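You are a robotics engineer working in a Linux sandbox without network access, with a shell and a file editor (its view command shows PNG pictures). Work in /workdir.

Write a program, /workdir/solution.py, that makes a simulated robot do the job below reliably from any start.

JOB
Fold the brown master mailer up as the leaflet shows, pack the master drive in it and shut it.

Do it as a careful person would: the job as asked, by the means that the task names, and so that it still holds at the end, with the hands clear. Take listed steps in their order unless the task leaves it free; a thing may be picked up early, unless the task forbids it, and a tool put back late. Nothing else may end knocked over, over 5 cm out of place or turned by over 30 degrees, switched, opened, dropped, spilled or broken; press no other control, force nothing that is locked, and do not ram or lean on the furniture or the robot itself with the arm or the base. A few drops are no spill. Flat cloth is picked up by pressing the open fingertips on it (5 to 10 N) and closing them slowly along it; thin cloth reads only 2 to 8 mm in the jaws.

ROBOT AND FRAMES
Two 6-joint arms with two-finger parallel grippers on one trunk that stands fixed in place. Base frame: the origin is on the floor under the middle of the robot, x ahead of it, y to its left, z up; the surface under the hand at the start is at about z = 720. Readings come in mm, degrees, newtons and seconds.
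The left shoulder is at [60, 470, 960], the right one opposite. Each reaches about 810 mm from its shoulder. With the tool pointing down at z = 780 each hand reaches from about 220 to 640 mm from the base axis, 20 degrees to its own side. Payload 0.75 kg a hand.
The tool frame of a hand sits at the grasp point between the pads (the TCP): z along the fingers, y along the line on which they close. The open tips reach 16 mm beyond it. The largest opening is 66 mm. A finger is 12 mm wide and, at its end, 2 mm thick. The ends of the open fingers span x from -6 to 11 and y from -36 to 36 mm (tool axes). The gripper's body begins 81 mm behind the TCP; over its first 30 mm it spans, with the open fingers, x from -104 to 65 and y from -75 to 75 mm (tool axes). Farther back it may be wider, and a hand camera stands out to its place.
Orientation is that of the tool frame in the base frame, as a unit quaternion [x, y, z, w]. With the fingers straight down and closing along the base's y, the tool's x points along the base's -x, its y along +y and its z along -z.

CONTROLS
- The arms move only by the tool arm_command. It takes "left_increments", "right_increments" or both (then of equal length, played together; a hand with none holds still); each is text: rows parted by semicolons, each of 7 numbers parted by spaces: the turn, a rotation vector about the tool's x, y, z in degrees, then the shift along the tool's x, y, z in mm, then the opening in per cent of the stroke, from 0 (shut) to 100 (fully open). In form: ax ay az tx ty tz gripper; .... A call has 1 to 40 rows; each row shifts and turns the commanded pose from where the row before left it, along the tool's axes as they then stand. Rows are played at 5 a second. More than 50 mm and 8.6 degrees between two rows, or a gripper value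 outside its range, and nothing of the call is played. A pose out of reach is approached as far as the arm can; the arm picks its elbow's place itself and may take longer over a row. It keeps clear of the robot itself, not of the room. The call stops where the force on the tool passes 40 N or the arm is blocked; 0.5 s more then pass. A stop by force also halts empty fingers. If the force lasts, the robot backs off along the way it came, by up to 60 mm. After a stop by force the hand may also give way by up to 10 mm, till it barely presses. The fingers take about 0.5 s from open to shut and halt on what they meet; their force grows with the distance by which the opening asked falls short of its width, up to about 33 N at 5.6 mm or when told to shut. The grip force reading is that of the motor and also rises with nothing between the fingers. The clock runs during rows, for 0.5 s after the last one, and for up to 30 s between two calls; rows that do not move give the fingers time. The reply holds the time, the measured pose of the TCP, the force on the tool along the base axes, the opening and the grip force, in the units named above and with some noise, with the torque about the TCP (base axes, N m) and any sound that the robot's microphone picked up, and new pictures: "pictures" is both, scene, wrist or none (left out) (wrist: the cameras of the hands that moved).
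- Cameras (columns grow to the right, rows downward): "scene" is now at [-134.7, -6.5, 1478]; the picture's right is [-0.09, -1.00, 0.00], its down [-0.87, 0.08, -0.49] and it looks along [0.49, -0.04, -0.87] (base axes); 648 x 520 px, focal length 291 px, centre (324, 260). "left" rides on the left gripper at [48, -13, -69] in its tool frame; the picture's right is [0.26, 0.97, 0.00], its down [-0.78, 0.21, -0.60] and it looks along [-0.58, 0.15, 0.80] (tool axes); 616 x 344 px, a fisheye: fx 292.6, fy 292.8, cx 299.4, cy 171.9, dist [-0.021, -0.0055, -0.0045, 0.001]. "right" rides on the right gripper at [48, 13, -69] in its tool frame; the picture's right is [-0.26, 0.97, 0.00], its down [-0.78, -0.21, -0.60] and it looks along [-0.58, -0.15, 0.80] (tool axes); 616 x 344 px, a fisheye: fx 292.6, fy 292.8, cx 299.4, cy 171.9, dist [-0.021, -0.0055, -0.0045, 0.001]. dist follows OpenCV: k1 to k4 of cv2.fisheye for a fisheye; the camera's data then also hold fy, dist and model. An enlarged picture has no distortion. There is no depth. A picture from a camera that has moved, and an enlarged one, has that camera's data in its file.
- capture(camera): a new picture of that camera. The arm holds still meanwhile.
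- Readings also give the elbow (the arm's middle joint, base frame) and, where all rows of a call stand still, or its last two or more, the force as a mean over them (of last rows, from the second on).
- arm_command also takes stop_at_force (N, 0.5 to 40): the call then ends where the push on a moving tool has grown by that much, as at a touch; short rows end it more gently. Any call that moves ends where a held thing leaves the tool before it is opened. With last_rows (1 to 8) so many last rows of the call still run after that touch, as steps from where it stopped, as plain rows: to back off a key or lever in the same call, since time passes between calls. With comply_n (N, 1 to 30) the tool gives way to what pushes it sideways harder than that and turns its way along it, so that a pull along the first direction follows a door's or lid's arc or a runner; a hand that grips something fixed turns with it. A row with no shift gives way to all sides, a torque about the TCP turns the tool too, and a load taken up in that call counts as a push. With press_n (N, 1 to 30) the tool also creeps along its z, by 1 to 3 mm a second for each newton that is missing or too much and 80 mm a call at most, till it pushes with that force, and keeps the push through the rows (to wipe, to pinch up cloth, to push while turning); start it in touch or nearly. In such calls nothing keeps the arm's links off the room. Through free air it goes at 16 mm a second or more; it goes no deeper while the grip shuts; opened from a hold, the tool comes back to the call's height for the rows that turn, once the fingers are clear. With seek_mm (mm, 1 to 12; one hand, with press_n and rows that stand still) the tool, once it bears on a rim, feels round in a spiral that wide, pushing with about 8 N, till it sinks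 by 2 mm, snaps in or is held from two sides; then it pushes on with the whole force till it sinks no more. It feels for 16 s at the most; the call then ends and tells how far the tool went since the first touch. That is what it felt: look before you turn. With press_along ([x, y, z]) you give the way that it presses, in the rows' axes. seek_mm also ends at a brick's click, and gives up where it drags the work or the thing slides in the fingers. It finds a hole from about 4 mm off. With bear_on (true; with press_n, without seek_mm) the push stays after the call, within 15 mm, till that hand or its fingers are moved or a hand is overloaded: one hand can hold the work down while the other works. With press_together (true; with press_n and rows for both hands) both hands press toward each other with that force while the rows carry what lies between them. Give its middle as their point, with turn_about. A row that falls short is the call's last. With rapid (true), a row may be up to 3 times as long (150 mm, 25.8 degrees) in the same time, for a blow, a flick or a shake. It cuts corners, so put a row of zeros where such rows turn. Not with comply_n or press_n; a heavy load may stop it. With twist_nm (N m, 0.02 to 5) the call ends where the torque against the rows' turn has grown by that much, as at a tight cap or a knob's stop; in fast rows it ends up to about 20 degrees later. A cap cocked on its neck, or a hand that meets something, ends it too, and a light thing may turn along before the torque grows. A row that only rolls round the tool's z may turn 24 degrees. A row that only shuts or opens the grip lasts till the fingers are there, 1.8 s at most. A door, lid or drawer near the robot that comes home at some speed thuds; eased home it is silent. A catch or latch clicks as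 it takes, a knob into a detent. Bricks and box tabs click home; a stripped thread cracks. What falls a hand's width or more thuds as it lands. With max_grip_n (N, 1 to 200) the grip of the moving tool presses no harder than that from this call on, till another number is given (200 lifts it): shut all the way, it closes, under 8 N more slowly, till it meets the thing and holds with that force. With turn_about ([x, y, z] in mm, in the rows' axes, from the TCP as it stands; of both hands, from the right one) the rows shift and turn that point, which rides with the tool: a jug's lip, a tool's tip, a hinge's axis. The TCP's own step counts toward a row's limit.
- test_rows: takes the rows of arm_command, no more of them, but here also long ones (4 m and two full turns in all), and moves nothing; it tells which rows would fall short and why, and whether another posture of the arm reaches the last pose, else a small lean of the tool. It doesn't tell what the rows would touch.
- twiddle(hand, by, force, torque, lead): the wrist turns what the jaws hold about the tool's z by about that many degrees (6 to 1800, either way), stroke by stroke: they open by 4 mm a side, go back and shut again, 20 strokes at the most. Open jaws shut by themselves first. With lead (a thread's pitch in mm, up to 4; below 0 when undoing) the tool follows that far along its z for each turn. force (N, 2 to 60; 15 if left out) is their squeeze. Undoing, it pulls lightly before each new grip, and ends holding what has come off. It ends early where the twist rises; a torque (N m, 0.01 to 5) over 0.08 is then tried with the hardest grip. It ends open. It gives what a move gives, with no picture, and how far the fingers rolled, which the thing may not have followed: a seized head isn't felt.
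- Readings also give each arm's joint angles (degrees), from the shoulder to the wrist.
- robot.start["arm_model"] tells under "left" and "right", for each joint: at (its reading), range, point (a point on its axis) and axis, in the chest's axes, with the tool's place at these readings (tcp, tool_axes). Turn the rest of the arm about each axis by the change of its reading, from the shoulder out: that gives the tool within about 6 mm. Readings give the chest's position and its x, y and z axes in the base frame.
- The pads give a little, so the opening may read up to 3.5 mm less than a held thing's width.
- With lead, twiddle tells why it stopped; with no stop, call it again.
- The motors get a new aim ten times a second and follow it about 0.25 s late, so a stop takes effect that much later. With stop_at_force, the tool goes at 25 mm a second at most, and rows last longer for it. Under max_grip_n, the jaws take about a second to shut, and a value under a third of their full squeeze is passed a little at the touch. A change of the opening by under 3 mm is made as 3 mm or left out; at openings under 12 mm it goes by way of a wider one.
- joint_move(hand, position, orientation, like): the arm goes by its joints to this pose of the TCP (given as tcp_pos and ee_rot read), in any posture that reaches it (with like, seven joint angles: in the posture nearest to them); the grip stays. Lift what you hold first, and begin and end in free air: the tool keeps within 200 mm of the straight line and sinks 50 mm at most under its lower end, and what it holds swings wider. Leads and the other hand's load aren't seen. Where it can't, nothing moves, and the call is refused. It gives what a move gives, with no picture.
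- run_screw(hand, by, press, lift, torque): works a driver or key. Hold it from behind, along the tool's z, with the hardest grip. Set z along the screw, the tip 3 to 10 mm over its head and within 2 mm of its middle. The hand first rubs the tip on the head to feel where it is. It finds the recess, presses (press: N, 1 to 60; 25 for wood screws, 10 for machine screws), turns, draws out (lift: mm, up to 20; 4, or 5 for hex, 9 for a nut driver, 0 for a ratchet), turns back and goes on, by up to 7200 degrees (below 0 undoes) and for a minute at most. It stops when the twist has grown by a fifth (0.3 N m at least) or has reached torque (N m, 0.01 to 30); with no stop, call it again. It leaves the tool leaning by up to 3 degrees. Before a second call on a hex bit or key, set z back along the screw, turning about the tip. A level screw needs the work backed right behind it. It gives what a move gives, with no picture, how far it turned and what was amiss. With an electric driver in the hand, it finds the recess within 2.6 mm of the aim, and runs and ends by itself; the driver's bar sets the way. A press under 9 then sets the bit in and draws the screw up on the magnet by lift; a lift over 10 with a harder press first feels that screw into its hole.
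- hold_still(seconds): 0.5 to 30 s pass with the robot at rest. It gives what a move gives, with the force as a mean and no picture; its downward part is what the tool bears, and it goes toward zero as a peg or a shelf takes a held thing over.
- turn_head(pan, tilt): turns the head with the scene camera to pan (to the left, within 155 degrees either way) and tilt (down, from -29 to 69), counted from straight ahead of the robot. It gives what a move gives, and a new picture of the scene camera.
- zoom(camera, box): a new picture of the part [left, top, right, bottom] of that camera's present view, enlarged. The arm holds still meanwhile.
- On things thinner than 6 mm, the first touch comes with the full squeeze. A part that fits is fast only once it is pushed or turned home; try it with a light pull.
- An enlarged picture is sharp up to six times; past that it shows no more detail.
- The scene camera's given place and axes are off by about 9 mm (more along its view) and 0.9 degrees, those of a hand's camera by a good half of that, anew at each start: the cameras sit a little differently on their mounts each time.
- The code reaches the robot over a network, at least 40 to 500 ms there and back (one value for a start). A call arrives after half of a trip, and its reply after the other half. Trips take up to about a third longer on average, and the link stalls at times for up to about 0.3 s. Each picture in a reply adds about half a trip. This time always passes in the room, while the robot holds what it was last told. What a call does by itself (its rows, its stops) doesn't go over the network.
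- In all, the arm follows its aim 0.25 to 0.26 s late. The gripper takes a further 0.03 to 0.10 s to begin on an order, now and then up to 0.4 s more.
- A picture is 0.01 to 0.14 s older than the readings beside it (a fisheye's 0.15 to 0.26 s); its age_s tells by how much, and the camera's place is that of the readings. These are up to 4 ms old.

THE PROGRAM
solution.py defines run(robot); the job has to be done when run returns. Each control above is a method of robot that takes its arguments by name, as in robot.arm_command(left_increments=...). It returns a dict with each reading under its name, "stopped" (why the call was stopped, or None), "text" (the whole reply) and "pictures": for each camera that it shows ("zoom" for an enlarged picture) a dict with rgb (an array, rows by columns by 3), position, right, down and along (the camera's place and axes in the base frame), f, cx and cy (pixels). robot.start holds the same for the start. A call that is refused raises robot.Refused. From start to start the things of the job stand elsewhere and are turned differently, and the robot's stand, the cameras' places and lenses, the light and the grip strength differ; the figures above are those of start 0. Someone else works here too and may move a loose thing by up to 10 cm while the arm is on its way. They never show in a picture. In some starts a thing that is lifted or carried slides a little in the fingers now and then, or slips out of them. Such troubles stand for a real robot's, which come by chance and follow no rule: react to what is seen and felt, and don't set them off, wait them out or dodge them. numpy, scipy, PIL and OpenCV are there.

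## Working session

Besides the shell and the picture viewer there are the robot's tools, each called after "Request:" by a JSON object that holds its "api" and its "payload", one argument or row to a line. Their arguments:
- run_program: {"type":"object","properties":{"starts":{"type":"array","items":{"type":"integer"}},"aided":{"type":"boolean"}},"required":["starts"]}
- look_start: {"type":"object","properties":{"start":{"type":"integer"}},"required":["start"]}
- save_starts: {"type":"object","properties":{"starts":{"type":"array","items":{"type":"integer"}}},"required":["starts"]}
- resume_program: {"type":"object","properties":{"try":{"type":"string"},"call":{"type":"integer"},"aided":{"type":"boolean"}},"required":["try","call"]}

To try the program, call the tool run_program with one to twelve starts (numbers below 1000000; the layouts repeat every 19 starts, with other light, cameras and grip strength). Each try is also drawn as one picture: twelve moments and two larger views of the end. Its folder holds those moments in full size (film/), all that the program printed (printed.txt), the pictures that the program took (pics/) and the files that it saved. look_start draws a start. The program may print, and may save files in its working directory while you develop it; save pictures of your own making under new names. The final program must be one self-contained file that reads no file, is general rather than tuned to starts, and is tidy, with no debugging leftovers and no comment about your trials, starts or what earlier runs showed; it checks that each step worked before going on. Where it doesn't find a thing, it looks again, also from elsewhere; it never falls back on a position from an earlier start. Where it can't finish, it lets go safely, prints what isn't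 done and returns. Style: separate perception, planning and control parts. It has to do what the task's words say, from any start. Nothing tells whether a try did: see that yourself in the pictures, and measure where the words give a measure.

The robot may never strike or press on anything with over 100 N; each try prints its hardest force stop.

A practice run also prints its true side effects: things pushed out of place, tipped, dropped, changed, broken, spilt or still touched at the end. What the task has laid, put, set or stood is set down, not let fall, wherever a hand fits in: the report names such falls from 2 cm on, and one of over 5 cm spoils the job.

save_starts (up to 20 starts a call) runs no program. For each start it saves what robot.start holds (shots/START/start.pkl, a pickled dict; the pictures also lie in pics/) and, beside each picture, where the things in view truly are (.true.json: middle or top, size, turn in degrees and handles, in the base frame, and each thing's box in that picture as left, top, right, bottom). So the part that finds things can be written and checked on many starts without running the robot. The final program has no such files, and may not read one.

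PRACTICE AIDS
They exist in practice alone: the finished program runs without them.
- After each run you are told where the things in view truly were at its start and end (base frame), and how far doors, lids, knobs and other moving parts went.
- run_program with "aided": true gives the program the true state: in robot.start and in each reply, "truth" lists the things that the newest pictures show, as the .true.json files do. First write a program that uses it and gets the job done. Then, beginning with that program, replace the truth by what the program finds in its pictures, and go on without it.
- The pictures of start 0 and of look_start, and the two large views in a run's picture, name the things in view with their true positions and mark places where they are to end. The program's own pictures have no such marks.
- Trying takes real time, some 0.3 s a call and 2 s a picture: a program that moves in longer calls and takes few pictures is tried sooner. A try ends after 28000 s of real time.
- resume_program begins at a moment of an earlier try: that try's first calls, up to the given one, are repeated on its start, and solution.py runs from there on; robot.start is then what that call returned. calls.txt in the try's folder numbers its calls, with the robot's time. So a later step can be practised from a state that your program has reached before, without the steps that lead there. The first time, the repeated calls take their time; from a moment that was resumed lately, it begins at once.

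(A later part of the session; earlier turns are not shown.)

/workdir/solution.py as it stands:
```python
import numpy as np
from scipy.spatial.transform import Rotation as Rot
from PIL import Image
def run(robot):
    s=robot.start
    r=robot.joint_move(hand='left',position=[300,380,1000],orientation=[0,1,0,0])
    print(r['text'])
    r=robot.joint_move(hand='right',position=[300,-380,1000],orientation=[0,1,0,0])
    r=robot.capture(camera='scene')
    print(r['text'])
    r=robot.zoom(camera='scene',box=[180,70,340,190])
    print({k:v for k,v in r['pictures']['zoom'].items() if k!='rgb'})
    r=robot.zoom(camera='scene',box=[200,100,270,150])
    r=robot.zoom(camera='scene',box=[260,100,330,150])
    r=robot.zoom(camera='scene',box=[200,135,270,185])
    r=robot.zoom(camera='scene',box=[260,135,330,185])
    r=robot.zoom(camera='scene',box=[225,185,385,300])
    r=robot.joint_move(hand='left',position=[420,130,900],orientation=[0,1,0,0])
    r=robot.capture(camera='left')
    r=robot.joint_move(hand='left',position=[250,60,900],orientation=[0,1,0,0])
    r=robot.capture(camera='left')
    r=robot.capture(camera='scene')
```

View /workdir/pics/leaf.png

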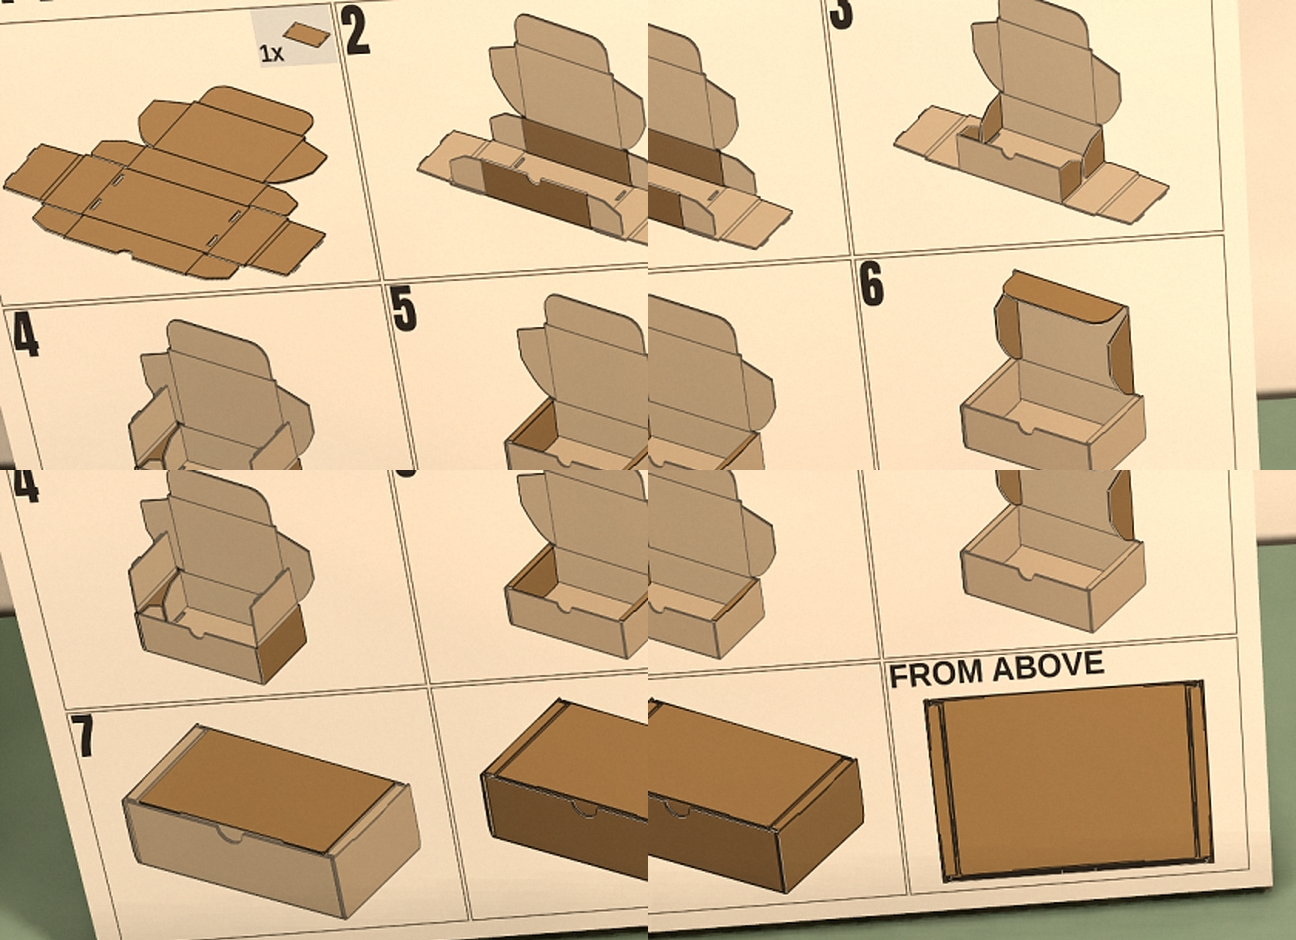

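```bash
mkdir -p /workdir/dev; cd /workdir; cat > dev/lib0.py <<'E'
import numpy as np, pickle, json, time
import cv2
from scipy.spatial.transform import Rotation as Rot
np.set_printoptions(precision=1,suppress=True,linewidth=200)
def proj(pic,P):
    P=np.atleast_2d(P)-pic['position']
    x,y,z=P@pic['right'],P@pic['down'],P@pic['along']
    return np.c_[pic['cx']+pic['f']*x/z,pic['cy']+pic['f']*y/z]
LOG=[]
def keep(tag,r):
    LOG.append((tag,r))
    pickle.dump(LOG,open('log.pkl','wb'))
    return r
def truth(r):
    t=r.get('truth',[])
    if isinstance(t,dict): t=t['things']
    return {x['name'].replace('brown master mailer','').strip() or 'base':x for x in t}
def rowtxt(rows): return '; '.join(' '.join('%.3f'%v for v in r) for r in rows)
E
cat > dev/e1.py <<'E'
def run(robot):
    s=robot.start
    print(type(s['truth']), str(s['truth'])[:300])
    r=robot.joint_move(hand='left',position=[300,420,1050],orientation=[0,1,0,0])
    r=robot.joint_move(hand='right',position=[300,-380,1050],orientation=[0,1,0,0])
    r=keep('scene',robot.capture(camera='scene'))
    pic=r['pictures']['scene']; T=truth(r); c=np.array(T['base']['centre']); a=np.radians(T['base']['yaw'])
    R=np.array([[np.cos(a),-np.sin(a),0],[np.sin(a),np.cos(a),0],[0,0,1]])
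    for (u,v,w) in [(0,60,90),(-120,0,45),(120,0,45),(0,-50,45),(0,200,45),(-80,140,45),(80,140,45)]:
        q=proj(pic,c+R@[u,v,0])[0]
        keep('z',robot.zoom(camera='scene',box=[int(q[0]-w),int(q[1]-w*.8),int(q[0]+w),int(q[1]+w*.8)]))
    r=robot.joint_move(hand='left',position=[350,120,900],orientation=[0,1,0,0])
    print(r['left_tcp_pos'],r['left_ee_rot'])
    for i in range(3):
        r=robot.arm_command(left_increments='0 0 0 0 0 0 100',pictures='none'); print('zero',r['left_tcp_pos'],r['left_ee_rot'])
    for d in [(10,0,0),(10,0,0),(-10,0,0),(-10,0,0),(0,10,0),(0,10,0),(0,-10,0),(0,-10,0),(0,0,10),(0,0,10),(0,0,-10),(0,0,-10),(2,0,0),(2,0,0),(2,0,0),(2,0,0),(2,0,0)]:
        r=robot.arm_command(left_increments='0 0 0 %g %g %g 100'%d,pictures='none'); print(d,r['left_tcp_pos'],r['left_ee_rot'],r['left_wrist_force'],r['time'])
    print(r['text'])
    keep('h',robot.capture(camera='left'))
    r=robot.arm_command(left_increments='0 0 0 0 0 0 0',pictures='wrist'); keep('hshut',r)
    print(r['text'])
    keep('hz',robot.zoom(camera='left',box=[200,40,420,220]))
    r=robot.test_rows(left_increments='0 0 0 900 0 0 100'); print(r)
E
cat dev/lib0.py dev/e1.py > solution.py
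```

```text
(no output)
```

Request:
{"api": "run_program", "payload": {
  "starts": [8],
  "aided": true
}}

```text
start 8: the program ran to its end; ended at 25 s after 35 calls; force stops 0; side effects: none; picture: runs/003_start8/film.png
truly, at the start (base frame, mm): brown master mailer middle [368.0, 140.0, 721.0], turned -66.0 degrees; master drive middle [410.0, -192.0, 730.0], turned -6.0 degrees; brown master mailer inside top [371.0, 142.0, 723.0], turned -66.0 degrees; brown master mailer left outer wall middle [321.0, 245.0, 721.0], turned to -0.0 degrees (shut 90.0, open 0.0); brown master mailer right front ear middle [338.0, 7.0, 721.0], turned to -0.0 degrees (shut 90.0, open 0.0); brown master mailer left wall top middle [309.0, 272.0, 721.0], turned to 0.0 degrees (shut 90.0, open 0.0); brown master mailer left back ear middle [398.0, 273.0, 721.0], turned to 0.0 degrees (shut 90.0, open 0.0); brown master mailer left inner wall middle [297.0, 299.0, 721.0], turned to 0.0 degrees (shut 90.0, open 0.0); brown master mailer right inner wall middle [438.0, -19.0, 721.0], turned to 0.0 degrees (shut 90.0, open 0.0); microphone grille middle [270.0, -295.0, 753.0], turned -90.0 degrees; brown master mailer left front ear middle [248.0, 207.0, 721.0], turned to -0.0 degrees (shut 90.0, open 0.0); brown master mailer right wall top middle [427.0, 8.0, 721.0], turned to 0.0 degrees (shut 90.0, open 0.0); brown master mailer back wall middle [444.0, 174.0, 721.0], turned to -0.0 degrees (shut 90.0, open 0.0); brown master mailer right outer wall middle [414.0, 35.0, 721.0], turned to -0.0 degrees (shut 90.0, open 0.0); microphone sleeve middle [450.0, -295.0, 768.0], turned -90.0 degrees; microphone capsule middle [360.0, -295.0, 745.0], turned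 -90.0 degrees
truly, at the end (base frame, mm): brown master mailer middle [368.0, 140.0, 721.0], turned -66.0 degrees; master drive middle [410.0, -192.0, 730.0], turned -6.0 degrees; brown master mailer inside top [371.0, 142.0, 723.0], turned -66.0 degrees; brown master mailer front wall middle [292.0, 106.0, 721.0], turned to 0.0 degrees (shut 90.0, open 0.0); brown master mailer right front ear middle [338.0, 7.0, 721.0], turned to -0.0 degrees (shut 90.0, open 0.0); brown master mailer right outer wall middle [414.0, 35.0, 721.0], turned to -0.0 degrees (shut 90.0, open 0.0); brown master mailer back wall middle [444.0, 174.0, 721.0], turned to -0.0 degrees (shut 90.0, open 0.0); brown master mailer left front ear middle [248.0, 207.0, 721.0], turned to -0.0 degrees (shut 90.0, open 0.0); brown master mailer left outer wall middle [321.0, 245.0, 721.0], turned to -0.0 degrees (shut 90.0, open 0.0); brown master mailer right wall top middle [427.0, 8.0, 721.0], turned to 0.0 degrees (shut 90.0, open 0.0); brown master mailer left wall top middle [309.0, 272.0, 721.0], turned to 0.0 degrees (shut 90.0, open 0.0); brown master mailer right back ear middle [487.0, 73.0, 721.0], turned to 0.0 degrees (shut 90.0, open 0.0); brown master mailer left back ear middle [398.0, 273.0, 721.0], turned to 0.0 degrees (shut 90.0, open 0.0); brown master mailer right inner wall middle [438.0, -19.0, 721.0], turned to 0.0 degrees (shut 90.0, open 0.0); brown master mailer left inner wall middle [297.0, 299.0, 721.0], turned to 0.0 degrees (shut 90.0, open 0.0); brown master mailer lid middle [518.0, 207.0, 721.0], turned to -0.0 degrees (shut 90.0, open 0.0)
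truly, parts that move: brown master mailer left outer wall turns from 90 (shut) to 0 (open) degrees: -0 at the start, -0 to -0 on the way, -0 at the end; brown master mailer right front ear turns from 90 (shut) to 0 (open) degrees: -0 at the start, -0 to -0 on the way, -0 at the end; brown master mailer left wall top turns from 90 (shut) to 0 (open) degrees: 0 at the start, 0 to 0 on the way, 0 at the end; brown master mailer left back ear turns from 90 (shut) to 0 (open) degrees: 0 at the start, 0 to 0 on the way, 0 at the end; brown master mailer left inner wall turns from 90 (shut) to 0 (open) degrees: 0 at the start, 0 to 0 on the way, 0 at the end; brown master mailer right inner wall turns from 90 (shut) to 0 (open) degrees: 0 at the start, 0 to 0 on the way, 0 at the end; brown master mailer left front ear turns from 90 (shut) to 0 (open) degrees: -0 at the start, -0 to -0 on the way, -0 at the end; brown master mailer right wall top turns from 90 (shut) to 0 (open) degrees: 0 at the start, 0 to 0 on the way, 0 at the end
'handles': [[349.0, -10.0, 721.0]], 'moves': 'turns', 'axis': [-0.91, -0.41, 0.0], 'pivot': [326.0, 28.0, 721.0], 'now': -0.0, 'shut_open': [90.0, 0.0]}, {'name': 'brown master mailer right outer wall', 'centre': [414.0, 35.0, 721.0], 'moves': 'turns', 'axis': [-0.91, -0.41, 0.0], 'pivot': [404.0, 59.0, 721.0], 'now': -0.0, 'shut_open': [90.0, 0.0]}, {'name': 'brown master mailer back wall', 'centre': [444.0, 174.0, 721.0], 'moves': 'turns', 'axis': [0.41, -0.91, 0.0], 'pivot': [419.0, 163.0, 721.0], 'now': -0.0, 'shut_open': [90.0, 0.0]}, {'name': 'brown master mailer left front ear', 'centre': [248.0, 207.0, 721.0], 'handles': [[244.0, 227.0, 721.0]], 'moves': 'turns', 'axis': [0.91, 0.41, 0.0], 'pivot': [257.0, 184.0, 721.0], 'now': -0.0, 'shut_open':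 [90.0, 0.0]}, {'name': 'brown master mailer left outer wall', 'centre': [321.0, 245.0, 721.0], 'moves': 'turns', 'axis': [0.91, 0.41, 0.0], 'pivot': [332.0, 221.0, 721.0], 'now': -0.0, 'shut_open': [90.0, 0.0]}, {'name': 'brown master mailer right wall top', 'centre': [427.0, 8.0, 721.0], 'moves': 'turns', 'axis': [-0.91, -0.41, 0.0], 'pivot': [425.0, 11.0, 721.0], 'now': 0.0, 'shut_open': [90.0, 0.0]}, {'name': 'brown master mailer left wall top', 'centre': [309.0, 272.0, 721.0], 'moves': 'turns', 'axis': [0.91, 0.41, 0.0], 'pivot': [310.0, 269.0, 721.0], 'now': 0.0, 'shut_open': [90.0, 0.0]}, {'name': 'brown master mailer right back ear', 'centre': [487.0, 73.0, 721.0], 'handles': [[491.0, 54.0, 721.0]], 'moves': 'turns', 'axis': [-0.91, -0.41, 0.0], 'pivot': [479.0, 97.0, 721.0], 'now': 0.0, 'shut_open': [90.0, 0.0]}, {'name': 'brown master mailer left back ear', 'centre': [398.0, 273.0, 721.0], 'handles': [[386.0, 290.0, 721.0]], 'moves': 'turns', 'axis': [0.91, 0.41, 0.0], 'pivot': [410.0, 252.0, 721.0], 'now': 0.0, 'shut_open': [90.0, 0.0]}, {'name': 'brown master mailer right inner wall', 'centre': [438.0, -19.0, 721.0], 'handles': [[446.0, -36.0, 721.0]], 'moves': 'turns', 'axis': [-0.91, -0.41, 0.0], 'pivot': [428.0, 5.0, 721.0], 'now': 0.0, 'shut_open': [90.0, 0.0]}, {'name': 'brown master mailer left inner wall', 'centre': [297.0, 299.0, 721.0], 'handles': [[289.0, 316.0, 721.0]], 'moves': 'turns', 'axis': [0.91, 0.41, 0.0], 'pivot': [307.0, 275.0, 721.0], 'now': 0.0, 'shut_open': [90.0, 0.0]}, {'name': 'brown master mailer lid', 'centre': [518.0, 207.0, 721.0], 'moves': 'turns', 'axis': [0.41, -0.91, 0.0], 'pivot': [468.0, 185.0, 721.0], 'now': -0.0, 'shut_open': [90.0, 0.0]}], 'pictures': {}}
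```

```bash
cd /workdir; cut -c1-600 runs/003_start8/printed.txt; ls runs/003_start8 runs/003_start8/pics
```

```text
<class 'list'> [{'name': 'brown master mailer', 'centre': [368.0, 140.0, 721.0], 'size': [176.0, 113.0, 3.0], 'yaw': -66.0, 'tilt': 0, 'foot_top_z': [720.0, 723.0]}, {'name': 'master drive', 'centre': [410.0, -192.0, 730.0], 'size': [96.0, 54.0, 21.0], 'yaw': -6.0, 'tilt': 0, 'foot_top_z': [720.0, 741.0]}, {'name'
[345.5, 125.0, 893.5] [0.004, 1.0, 0.009, -0.007]
zero [345.8, 124.6, 893.3] [0.003, 1.0, 0.009, -0.007]
zero [346.0, 124.3, 893.4] [0.003, 1.0, 0.009, -0.007]
zero [346.2, 124.2, 893.5] [0.003, 1.0, 0.009, -0.007]
(10, 0, 0) [339.3, 122.1, 890.1] [0.003, 1.0, 0.01, -0.008] [2.6, -3.0, -0.2] 9.8
(10, 0, 0) [329.2, 123.1, 886.9] [0.002, 1.0, 0.013, -0.01] [3.3, -3.1, -0.4] 10.6
(-10, 0, 0) [336.6, 123.9, 890.5] [0.0, 1.0, 0.009, -0.006] [-1.6, 2.8, -0.8] 11.4
(-10, 0, 0) [347.1, 123.2, 892.6] [0.0, 1.0, 0.006, -0.004] [-2.0, 2.6, -1.0] 12.3
(0, 10, 0) [347.2, 131.5, 886.2] [0.0, 1.0, 0.012, -0.01] [2.5, -3.7, -0.6] 13.1
(0, 10, 0) [347.7, 141.4, 887.0] [0.0, 1.0, 0.012, -0.01] [2.9, -3.2, -0.8] 13.9
(0, -10, 0) [347.5, 133.7, 893.1] [0.003, 1.0, 0.007, -0.005] [-2.9, 2.0, 0.3] 14.8
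(0, -10, 0) [347.6, 123.9, 892.9] [0.002, 1.0, 0.006, -0.005] [-2.6, 3.2, -0.6] 15.6
(0, 0, 10) [349.4, 121.8, 888.0] [0.002, 1.0, 0.003, -0.003] [0.1, -0.9, 1.3] 16.4
(0, 0, 10) [349.6, 121.4, 878.4] [0.002, 1.0, 0.003, -0.002] [0.2, -0.4, 1.0] 17.3
(0, 0, -10) [347.7, 123.9, 878.0] [0.002, 1.0, 0.01, -0.008] [0.3, 0.0, -1.7] 18.1
(0, 0, -10) [346.6, 125.2, 881.9] [0.002, 1.0, 0.015, -0.012] [0.5, -0.2, -1.3] 18.9
(2, 0, 0) [346.2, 124.8, 882.4] [0.001, 1.0, 0.015, -0.012] [0.9, -0.8, -3.0] 19.9
(2, 0, 0) [345.0, 123.0, 885.3] [0.002, 1.0, 0.012, -0.01] [1.9, -3.1, -1.5] 20.7
(2, 0, 0) [343.2, 122.7, 886.4] [0.002, 1.0, 0.012, -0.01] [3.7, -4.0, -0.7] 21.5
(2, 0, 0) [341.1, 123.0, 886.6] [0.002, 1.0, 0.013, -0.01] [3.1, -2.9, -0.5] 22.4
(2, 0, 0) [339.0, 122.7, 886.7] [0.003, 1.0, 0.013, -0.01] [3.2, -3.6, 0.0] 23.2
time: 23.2
left_tcp_pos: [339.0, 122.7, 886.7]
left_ee_rot: [0.003, 1.0, 0.013, -0.01]
left_wrist_force: [3.2, -3.6, 0.0]
left_wrist_torque: [0.08, 0.08, 0.0]
left_opening: 66.1
left_grasp_force: 0.0
left_joint angles: [51.2, 24.4, 0.0, 89.7, 0.0, 67.8, 50.9]
left_elbow: [171.0, 331.3, 1209.0]
right_tcp_pos: [299.7, -379.6, 1045.2]
right_ee_rot: [0.0, 1.0, -0.004, -0.007]
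right_wrist_force: [0.7, 0.5, -1.0]
right_wrist_torque: [0.02, -0.06, -0.01]
right_opening: 66.1
right_grasp_force: 0.1
right_joint angles: [20.8, -18.7, 0.0, 112.2, -0.1, 87.4, 20.7]
right_elbow: [22.8, -483.9, 1263.0]
left joints allow a turn about the tool's z of: [220.0, -120.0]
chest position: [0.1, -0.1, 960.1]
chest axes: [[1.0, 0.0, 0.0], [0.0, 1.0, 0.0], [0.0, 0.0, 1.0]]
head pan, tilt: [3.7, 47.8]
time: 24.6
left_tcp_pos: [338.9, 122.8, 886.8]
left_ee_rot: [-0.001, 1.0, 0.013, -0.01]
left_wrist_force: [2.9, -4.1, -0.6]
left_mean force: [2.68, -3.2, -0.61]
left_wrist_torque: [0.07, 0.02, -0.02]
left_opening: 0.0
left_grasp_force: 26.6
left_joint angles: [51.2, 24.3, 0.0, 89.8, 0.0, 67.8, 51.2]
left_elbow: [171.0, 331.3, 1209.0]
right_tcp_pos: [299.7, -379.6, 1045.2]
right_ee_rot: [0.0, 1.0, -0.004, -0.007]
right_wrist_force: [2.1, 0.2, -0.2]
right_mean force: [0.88, 0.47, 0.09]
right_wrist_torque: [0.04, 0.0, 0.02]
right_opening: 66.1
right_grasp_force: 0.0
right_joint angles: [20.8, -18.7, 0.0, 112.3, -0.1, 87.4, 20.7]
right_elbow: [22.8, -483.9, 1263.0]
left joints allow a turn about the tool's z of: [220.0, -120.0]
chest position: [0.1, -0.1, 960.1]
chest axes: [[1.0, 0.0, 0.0], [0.0, 1.0, 0.0], [0.0, 0.0, 1.0]]
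head pan, tilt: [3.7, 47.8]
{'stopped': None, 'text': "left hand would fall short: row 1 (row 1: the arm would meet the robot's body; short by 498.0 mm and 0.0 degrees; no clear posture reaches the last pose from here)", 'left hand would fall short': "row 1 (row 1: the arm would meet the robot's body; short by 498.0 mm and 0.0 degrees; no clear posture reaches the last pose from here)", 'truth': [{'name': 'brown master mailer', 'centre': [368.0, 140.0, 721.0], 'size': [176.0, 113.0, 3.0], 'yaw': -66.0, 'tilt': 0, 'foot_top_z': [720.0, 723.0]}, {'name': 'master drive', 'centre': [410.0, -192.0, 730.0], 'size': [96.0, 54.0
runs/003_start8:
calls.txt
film
film.png
log.pkl
pics
printed.txt
solution.py

runs/003_start8/pics:
000_left.json
000_left.png
000_right.json
000_right.png
000_scene.json
000_scene.png
003_scene.json
003_scene.png
004_zoom.json
004_zoom.png
005_zoom.json
005_zoom.png
006_zoom.json
006_zoom.png
007_zoom.json
007_zoom.png
008_zoom.json
008_zoom.png
009_zoom.json
009_zoom.png
010_zoom.json
010_zoom.png
035_left.json
035_left.png
036_left.json
036_left.png
038_zoom.json
038_zoom.png
```

```bash
cd /workdir; cat > dev/rect.py <<'E'
exec(open('dev/lib0.py').read())
L=pickle.load(open('runs/003_start8/log.pkl','rb'))
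T=truth(L[0][1]); c=np.array(T['base']['centre']); a=np.radians(T['base']['yaw'])
R=np.array([[np.cos(a),-np.sin(a),0],[np.sin(a),np.cos(a),0],[0,0,1]])
S=3
us=np.arange(-230,230,1/S); vs=np.arange(290,-140,-1/S)
U,V=np.meshgrid(us,vs)
P=c+np.stack([U,V,U*0+1.5],-1).reshape(-1,3)@R.T
out=np.zeros(U.shape+(3,),np.uint8)
for tag,r in L:
    if tag!='z': continue
    pic=r['pictures']['zoom']
    q=proj(pic,P).reshape(U.shape+(2,)).astype(np.float32)
    im=cv2.remap(pic['rgb'],q[...,0]-.5,q[...,1]-.5,cv2.INTER_CUBIC)
    m=(q[...,0]>2)&(q[...,0]<646)&(q[...,1]>2)&(q[...,1]<518)
    out[m]=im[m]
cv2.imwrite('pics/rect.png',out[...,::-1])
E
python3 dev/rect.py; python3 -c "
from PIL import Image
ims=[Image.open(f'runs/003_start8/pics/{i}.png') for i in ('035_left','036_left','038_zoom')]
print([i.size for i in ims])
W=Image.new('RGB',(616*2,344*2))
W.paste(ims[0],(0,0));W.paste(ims[1],(0,344));W.paste(ims[2],(616,0))
W.save('pics/t.png')"; cat runs/003_start8/pics/038_zoom.json
```

```text
[(616, 344), (616, 344), (616, 616)]
{"position": [293.4, 108.8, 956.2], "right": [-0.2573, 0.9659, 0.0293], "down": [0.786, 0.1915, 0.5877], "along": [0.5621, 0.1743, -0.8085], "f": 714.2, "cx": 274.5, "cy": 431.1, "age_s": 0.244}
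```

View /workdir/pics/rect.png

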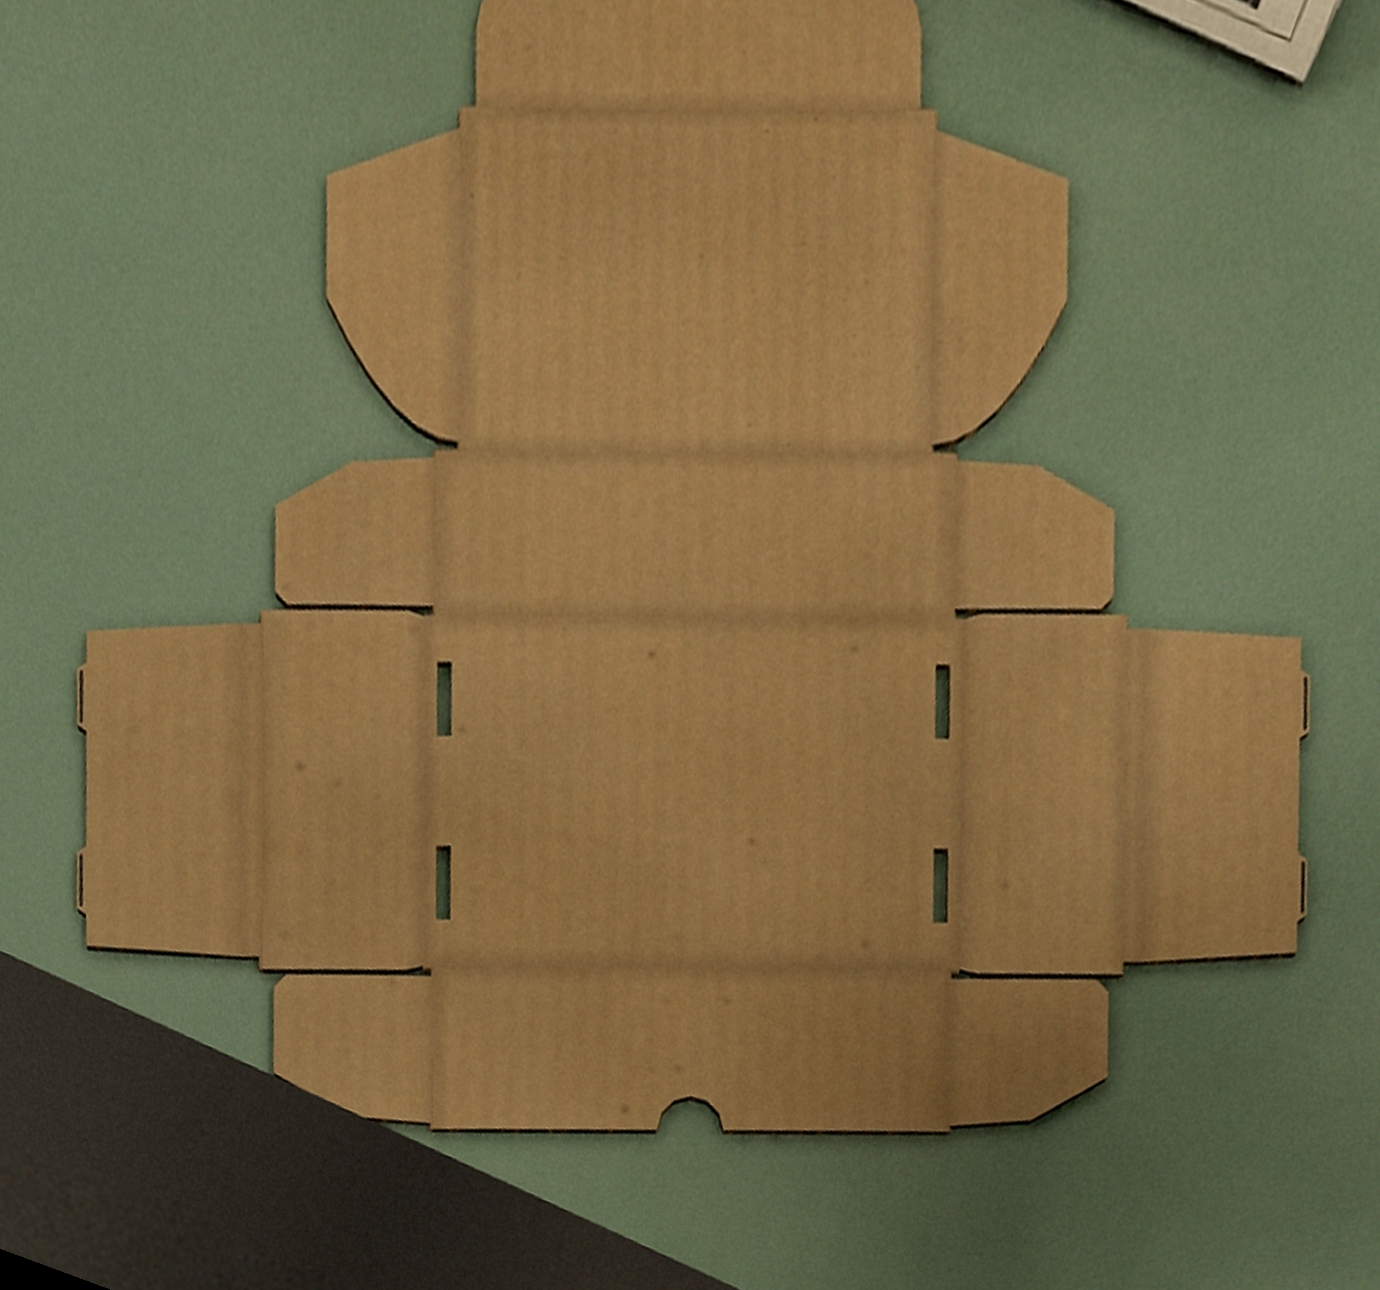

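View /workdir/pics/t.png

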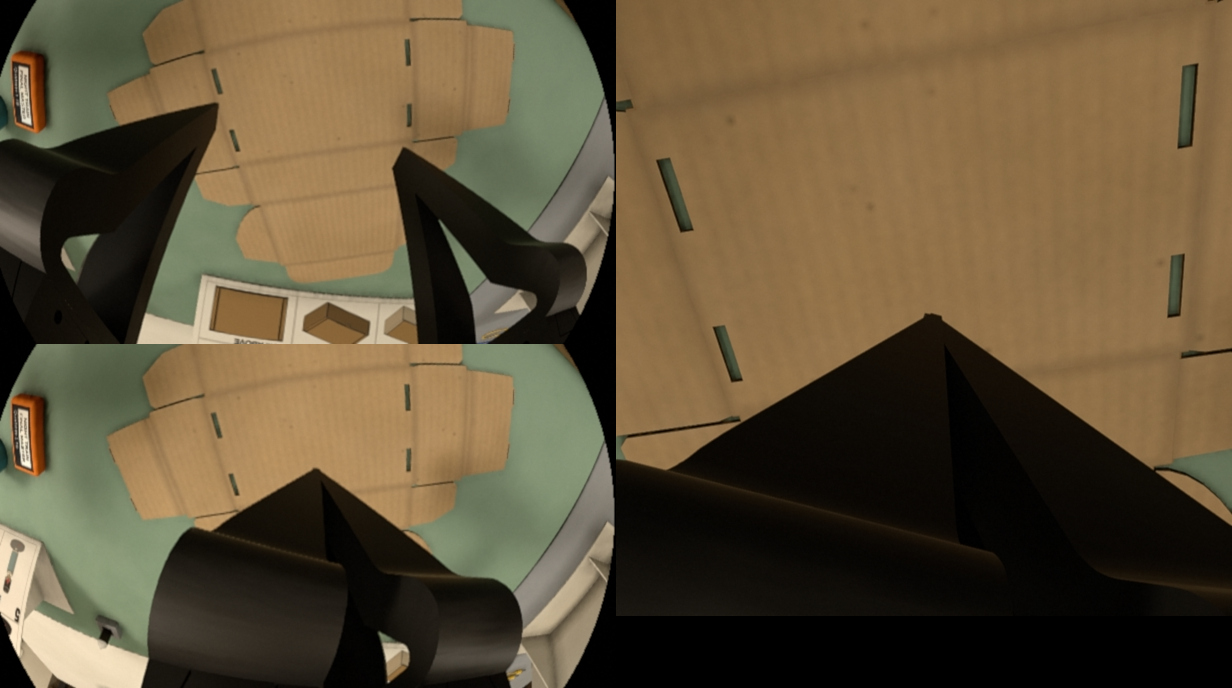

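```bash
cd /workdir; cat > dev/lib0.py <<'E'
import numpy as np, pickle, json, time
import cv2
from scipy.spatial.transform import Rotation as Rot
np.set_printoptions(precision=1,suppress=True,linewidth=200)
def proj(pic,P):
    P=np.atleast_2d(P)-pic['position']
    x,y,z=P@pic['right'],P@pic['down'],P@pic['along']
    if pic.get('model')=='fisheye':
        r=np.hypot(x,y)+1e-9; t=np.arctan2(r,z); k=pic['dist']; t2=t*t
        d=t*(1+t2*(k[0]+t2*(k[1]+t2*(k[2]+t2*k[3]))))/r
        return np.c_[pic['cx']+pic['f']*x*d,pic['cy']+pic['fy']*y*d]
    return np.c_[pic['cx']+pic['f']*x/z,pic['cy']+pic['f']*y/z]
LOG=[]
def keep(tag,r,**kw):
    r=dict(r); r.update(kw); LOG.append((tag,r))
    return r
def dump(): pickle.dump(LOG,open('log.pkl','wb'))
def truth(r):
    t=r.get('truth',[])
    return {x['name'].replace('brown master mailer','').strip() or 'base':x for x in t}
def rowtxt(rows): return '; '.join(' '.join('%.4f'%v for v in r) for r in rows)
def Rz(a): return Rot.from_euler('z',a,degrees=True).as_matrix()
def Ry(a): return Rot.from_euler('y',a,degrees=True).as_matrix()
def Rx(a): return Rot.from_euler('x',a,degrees=True).as_matrix()
DOWN=np.diag([-1.,1,-1])
def H(R,p):
    T=np.eye(4); T[:3,:3]=R; T[:3,3]=p; return T
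def inv(T): return H(T[:3,:3].T,-T[:3,:3].T@T[:3,3])
def pose_of(r,h): return H(Rot.from_quat(r[h+'_ee_rot']).as_matrix(),r[h+'_tcp_pos'])
def interp(A,B,s):
    w=Rot.from_matrix(A[:3,:3].T@B[:3,:3]).as_rotvec()
    return H(A[:3,:3]@Rot.from_rotvec(w*s).as_matrix(),A[:3,3]+(B[:3,3]-A[:3,3])*s)
def dist(A,B):
    return np.linalg.norm(A[:3,3]-B[:3,3]),np.degrees(Rot.from_matrix(A[:3,:3].T@B[:3,:3]).magnitude())
def row(A,B,g):
    D=inv(A)@B
    return list(np.degrees(Rot.from_matrix(D[:3,:3]).as_rotvec()))+list(D[:3,3])+[g]
class Raw:
    def __init__(s,robot): s.r=robot; s.cmd={}; s.g={'left':100,'right':100}
    def jm(s,h,T):
        r=s.r.joint_move(hand=h,position=list(map(float,T[:3,3])),orientation=list(map(float,Rot.from_matrix(T[:3,:3]).as_quat())))
        s.cmd[h]=T.copy(); return keep('jm',r,cmd=dict(s.cmd))
    def go(s,tg,step=30,ang=8,g=None,pictures='none',tag='go',**kw):
        n=1
        for h,T in tg.items():
            d,a=dist(s.cmd[h],T); n=max(n,int(np.ceil(d/step)),int(np.ceil(a/ang)))
        a={}
        for h,T in tg.items():
            if g is not None: s.g[h]=g
            P=[interp(s.cmd[h],T,i/n) for i in range(n+1)]
            a[h+'_increments']=rowtxt([row(P[i],P[i+1],s.g[h]) for i in range(n)])
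            s.cmd[h]=T.copy()
        r=s.r.arm_command(pictures=pictures,**a,**kw)
        if r['stopped']: print('STOPPED',r['stopped'])
        return keep(tag,r,cmd=dict(s.cmd))
E
cat > dev/e2.py <<'E'
def run(robot):
    try: run2(robot)
    finally: dump()
def run2(robot):
    keep('start',robot.start)
    T=truth(robot.start); c=np.array(T['base']['centre'])
    A=Raw(robot); rng=np.random.default_rng(1)
    park={'left':H(DOWN,[300,400,1050]),'right':H(DOWN,[300,-380,1050])}
    for h in park: A.jm(h,park[h])
    for h,sg in (('left',1),('right',-1)):
        A.jm(h,H(DOWN,[c[0],c[1],900]))
        for i in range(14):
            yaw=rng.uniform(-60,60) if i<8 else rng.uniform(-100,100)
            R=Rz(yaw)@DOWN
            if i>=4: R=Rx(rng.uniform(-40,10)*sg)@Ry(rng.uniform(-20,20))@R
            p=[c[0]+rng.uniform(0,60),c[1]+rng.uniform(-100,100),rng.uniform(830,880)]
            T0=H(R,p)
            A.go({h:T0},pictures='wrist',tag='pic_'+h)
            for k in range(5):
                A.go({h:H(R,p+rng.normal(0,9,3))},tag='rnd_'+h,step=10)
            if i%3==0: A.go({h:A.cmd[h]},pictures='wrist',tag='pic_'+h)
        A.jm(h,H(DOWN,[c[0],c[1],900]))
        A.jm(h,park[h])
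E
cat dev/lib0.py dev/e2.py > solution.py
```

```text
(no output)
```

Request:
{"api": "run_program", "payload": {
  "starts": [5,12],
  "aided": true
}}

```text
start 5: the program ran to its end; ended at 250 s after 186 calls; force stops 0; side effects: none; picture: runs/004_start5/film.png
truly, at the start (base frame, mm): brown master mailer middle [351.0, -3.0, 721.0], turned -66.0 degrees; master drive middle [392.0, -247.0, 730.0], turned 13.0 degrees; brown master mailer inside top [355.0, -2.0, 723.0], turned -66.0 degrees; brown master mailer back wall middle [427.0, 30.0, 721.0], turned to -0.0 degrees (shut 90.0, open 0.0); brown master mailer left back ear middle [382.0, 130.0, 721.0], turned to 0.0 degrees (shut 90.0, open 0.0); brown master mailer left lid wing middle [464.0, 151.0, 721.0], turned to 0.0 degrees (shut 90.0, open 0.0); brown master mailer lid middle [502.0, 63.0, 721.0], turned to -0.0 degrees (shut 90.0, open 0.0); brown master mailer left outer wall middle [305.0, 102.0, 721.0], turned to -0.0 degrees (shut 90.0, open 0.0); brown master mailer left wall top middle [293.0, 129.0, 721.0], turned to 0.0 degrees (shut 90.0, open 0.0); brown master mailer right inner wall middle [421.0, -163.0, 721.0], turned to 0.0 degrees (shut 90.0, open 0.0); brown master mailer right front ear middle [321.0, -137.0, 721.0], turned to -0.0 degrees (shut 90.0, open 0.0); brown master mailer right wall top middle [410.0, -136.0, 721.0], turned to 0.0 degrees (shut 90.0, open 0.0); brown master mailer left inner wall middle [281.0, 156.0, 721.0], turned to 0.0 degrees (shut 90.0, open 0.0); microphone sleeve middle [450.0, -445.0, 768.0], turned -90.0 degrees; brown master mailer right back ear middle [470.0, -71.0, 721.0], turned to 0.0 degrees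 (shut 90.0, open 0.0); brown master mailer tuck flap middle [573.0, 94.0, 721.0], turned to -0.0 degrees (shut 90.0, open 0.0)
truly, at the end (base frame, mm): brown master mailer middle [351.0, -3.0, 721.0], turned -66.0 degrees; master drive middle [392.0, -247.0, 730.0], turned 13.0 degrees; brown master mailer inside top [355.0, -2.0, 723.0], turned -66.0 degrees; microphone grille middle [270.0, -445.0, 753.0], turned -90.0 degrees; microphone capsule middle [360.0, -445.0, 745.0], turned -90.0 degrees; microphone sleeve middle [450.0, -445.0, 768.0], turned -90.0 degrees; valve microphone chassis middle [380.0, -585.0, 796.0], turned -90.0 degrees; brown master mailer right front ear middle [321.0, -137.0, 721.0], turned to -0.0 degrees (shut 90.0, open 0.0); brown master mailer left inner wall middle [281.0, 156.0, 721.0], turned to 0.0 degrees (shut 90.0, open 0.0); brown master mailer right inner wall middle [421.0, -163.0, 721.0], turned to 0.0 degrees (shut 90.0, open 0.0); brown master mailer right wall top middle [410.0, -136.0, 721.0], turned to 0.0 degrees (shut 90.0, open 0.0); brown master mailer left wall top middle [293.0, 129.0, 721.0], turned to 0.0 degrees (shut 90.0, open 0.0); door leaflet middle [525.0, 651.0, 853.0], turned -180.0 degrees; brown master mailer left back ear middle [382.0, 130.0, 721.0], turned to 0.0 degrees (shut 90.0, open 0.0); brown master mailer right outer wall middle [398.0, -109.0, 721.0], turned to -0.0 degrees (shut 90.0, open 0.0); brown master mailer left outer wall middle [305.0, 102.0, 721.0], turned to -0.0 degrees (shut 90.0, open 0.0)
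truly, parts that move: brown master mailer back wall turns from 90 (shut) to 0 (open) degrees: -0 at the start, -0 to -0 on the way, -0 at the end; brown master mailer left back ear turns from 90 (shut) to 0 (open) degrees: 0 at the start, 0 to 0 on the way, 0 at the end; brown master mailer left lid wing turns from 90 (shut) to 0 (open) degrees: 0 at the start, 0 to 0 on the way, 0 at the end; brown master mailer lid turns from 90 (shut) to 0 (open) degrees: -0 at the start, -0 to -0 on the way, -0 at the end; brown master mailer left outer wall turns from 90 (shut) to 0 (open) degrees: -0 at the start, -0 to -0 on the way, -0 at the end; brown master mailer left wall top turns from 90 (shut) to 0 (open) degrees: 0 at the start, 0 to 0 on the way, 0 at the end; brown master mailer right inner wall turns from 90 (shut) to 0 (open) degrees: 0 at the start, 0 to 0 on the way, 0 at the end; brown master mailer right front ear turns from 90 (shut) to 0 (open) degrees: -0 at the start, -0 to -0 on the way, -0 at the end

start 12: the program crashed; ended at 145 s after 95 calls; force stops 0; side effects: none; picture: runs/004_start12/film.png
truly, at the start (base frame, mm): brown master mailer middle [315.0, 104.0, 721.0], turned -88.0 degrees; master drive middle [510.0, -174.0, 730.0], turned -57.0 degrees; brown master mailer inside top [319.0, 104.0, 723.0], turned -88.0 degrees; brown master mailer right inner wall middle [322.0, -70.0, 721.0], turned to 0.0 degrees (shut 90.0, open 0.0); brown master mailer right wall top middle [321.0, -41.0, 721.0], turned to 0.0 degrees (shut 90.0, open 0.0); brown master mailer right outer wall middle [320.0, -11.0, 721.0], turned to -0.0 degrees (shut 90.0, open 0.0); brown master mailer left back ear middle [392.0,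 217.0, 721.0], turned to 0.0 degrees (shut 90.0, open 0.0); brown master mailer left outer wall middle [310.0, 219.0, 721.0], turned to -0.0 degrees (shut 90.0, open 0.0); brown master mailer back wall middle [398.0, 107.0, 721.0], turned to -0.0 degrees (shut 90.0, open 0.0); brown master mailer left wall top middle [309.0, 249.0, 721.0], turned to 0.0 degrees (shut 90.0, open 0.0); brown master mailer right back ear middle [401.0, -2.0, 721.0], turned to 0.0 degrees (shut 90.0, open 0.0); brown master mailer right front ear middle [238.0, -9.0, 721.0], turned to -0.0 degrees (shut 90.0, open 0.0); brown master mailer left lid wing middle [477.0, 207.0, 721.0], turned to 0.0 degrees (shut 90.0, open 0.0); brown master mailer left inner wall middle [308.0, 278.0, 721.0], turned to 0.0 degrees (shut 90.0, open 0.0); brown master mailer lid middle [479.0, 110.0, 721.0], turned to -0.0 degrees (shut 90.0, open 0.0); brown master mailer left front ear middle [229.0, 210.0, 721.0], turned to -0.0 degrees (shut 90.0, open 0.0)
truly, at the end (base frame, mm): brown master mailer middle [315.0, 104.0, 721.0], turned -88.0 degrees; master drive middle [510.0, -174.0, 730.0], turned -57.0 degrees; brown master mailer inside top [319.0, 104.0, 723.0], turned -88.0 degrees; microphone grille middle [270.0, -345.0, 753.0], turned -90.0 degrees; microphone capsule middle [360.0, -345.0, 745.0], turned -90.0 degrees; microphone sleeve middle [450.0, -345.0, 768.0], turned -90.0 degrees; valve microphone chassis middle [380.0, -485.0, 796.0], turned -90.0 degrees; brown master mailer left inner wall middle [308.0, 278.0, 721.0], turned to 0.0 degrees (shut 90.0, open 0.0); brown master mailer left wall top middle [309.0, 249.0, 721.0], turned to 0.0 degrees (shut 90.0, open 0.0); brown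 master mailer left outer wall middle [310.0, 219.0, 721.0], turned to -0.0 degrees (shut 90.0, open 0.0); brown master mailer left front ear middle [229.0, 210.0, 721.0], turned to -0.0 degrees (shut 90.0, open 0.0); brown master mailer left back ear middle [392.0, 217.0, 721.0], turned to 0.0 degrees (shut 90.0, open 0.0); valve holder middle [290.0, -615.0, 728.0], turned -90.0 degrees; brown master mailer left lid wing middle [477.0, 207.0, 721.0], turned to 0.0 degrees (shut 90.0, open 0.0); red scrap tray middle [410.0, -635.0, 731.0], turned -90.0 degrees; brown master mailer front wall middle [232.0, 101.0, 721.0], turned to 0.0 degrees (shut 90.0, open 0.0)
truly, parts that move: brown master mailer right inner wall turns from 90 (shut) to 0 (open) degrees: 0 at the start, 0 to 0 on the way, 0 at the end; brown master mailer right wall top turns from 90 (shut) to 0 (open) degrees: 0 at the start, 0 to 0 on the way, 0 at the end; brown master mailer right outer wall turns from 90 (shut) to 0 (open) degrees: -0 at the start, -0 to -0 on the way, -0 at the end; brown master mailer left back ear turns from 90 (shut) to 0 (open) degrees: 0 at the start, 0 to 0 on the way, 0 at the end; brown master mailer left outer wall turns from 90 (shut) to 0 (open) degrees: -0 at the start, -0 to -0 on the way, -0 at the end; brown master mailer back wall turns from 90 (shut) to 0 (open) degrees: -0 at the start, -0 to -0 on the way, -0 at the end; brown master mailer left wall top turns from 90 (shut) to 0 (open) degrees: 0 at the start, 0 to 0 on the way, 0 at the end; brown master mailer right back ear turns from 90 (shut) to 0 (open) degrees: 0 at the start, 0 to 0 on the way, 0 at the end
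Traceback (most recent call last):
  File "solution.py", line 57, in run
    try: run2(robot)
         ~~~~^^^^^^^
  File "solution.py", line 66, in run2
    A.jm(h,H(DOWN,[c[0],c[1],900]))
    ~~~~^^^^^^^^^^^^^^^^^^^^^^^^^^^
  File "solution.py", line 41, in jm
    r=s.r.joint_move(hand=h,position=list(map(float,T[:3,3])),orientation=list(map(float,Rot.from_matrix(T[:3,:3]).as_quat())))
Refused: it found no way there; nothing moved
```

```bash
cd /workdir; cat > dev/lay.py <<'E'
exec(open('dev/lib0.py').read())
S=0.36
ys=np.arange(650,-650,-1/S); xs=np.arange(850,0,-1/S)
Y,X=np.meshgrid(ys,xs)
P=np.stack([X,Y,X*0+721],-1).reshape(-1,3)
ims=[]
for s in range(19):
    d=pickle.load(open(f'shots/{s}/start.pkl','rb')); pic=d['pictures']['scene']
    q=proj(pic,P).reshape(X.shape+(2,)).astype(np.float32)
    im=cv2.remap(pic['rgb'],q[...,0]-.5,q[...,1]-.5,cv2.INTER_CUBIC)
    px=lambda x,y:(int((650-y)*S),int((850-x)*S))
    for sg in (1,-1): cv2.circle(im,px(60,470*sg),int(595*S),(255,255,0),1)
    for x in range(200,800,100): cv2.drawMarker(im,px(x,0),(255,0,0),0,6)
    for y in range(-400,500,100): cv2.drawMarker(im,px(300,y),(255,0,0),0,6)
    cv2.putText(im,str(s),(5,20),0,.7,(255,255,255),2)
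    ims.append(im)
ims.append(im*0)
cv2.imwrite('pics/lay.png',np.vstack([np.hstack(ims[i:i+4]) for i in range(0,20,4)])[...,::-1])
E
python3 dev/lay.py
```

```text
(no output)
```

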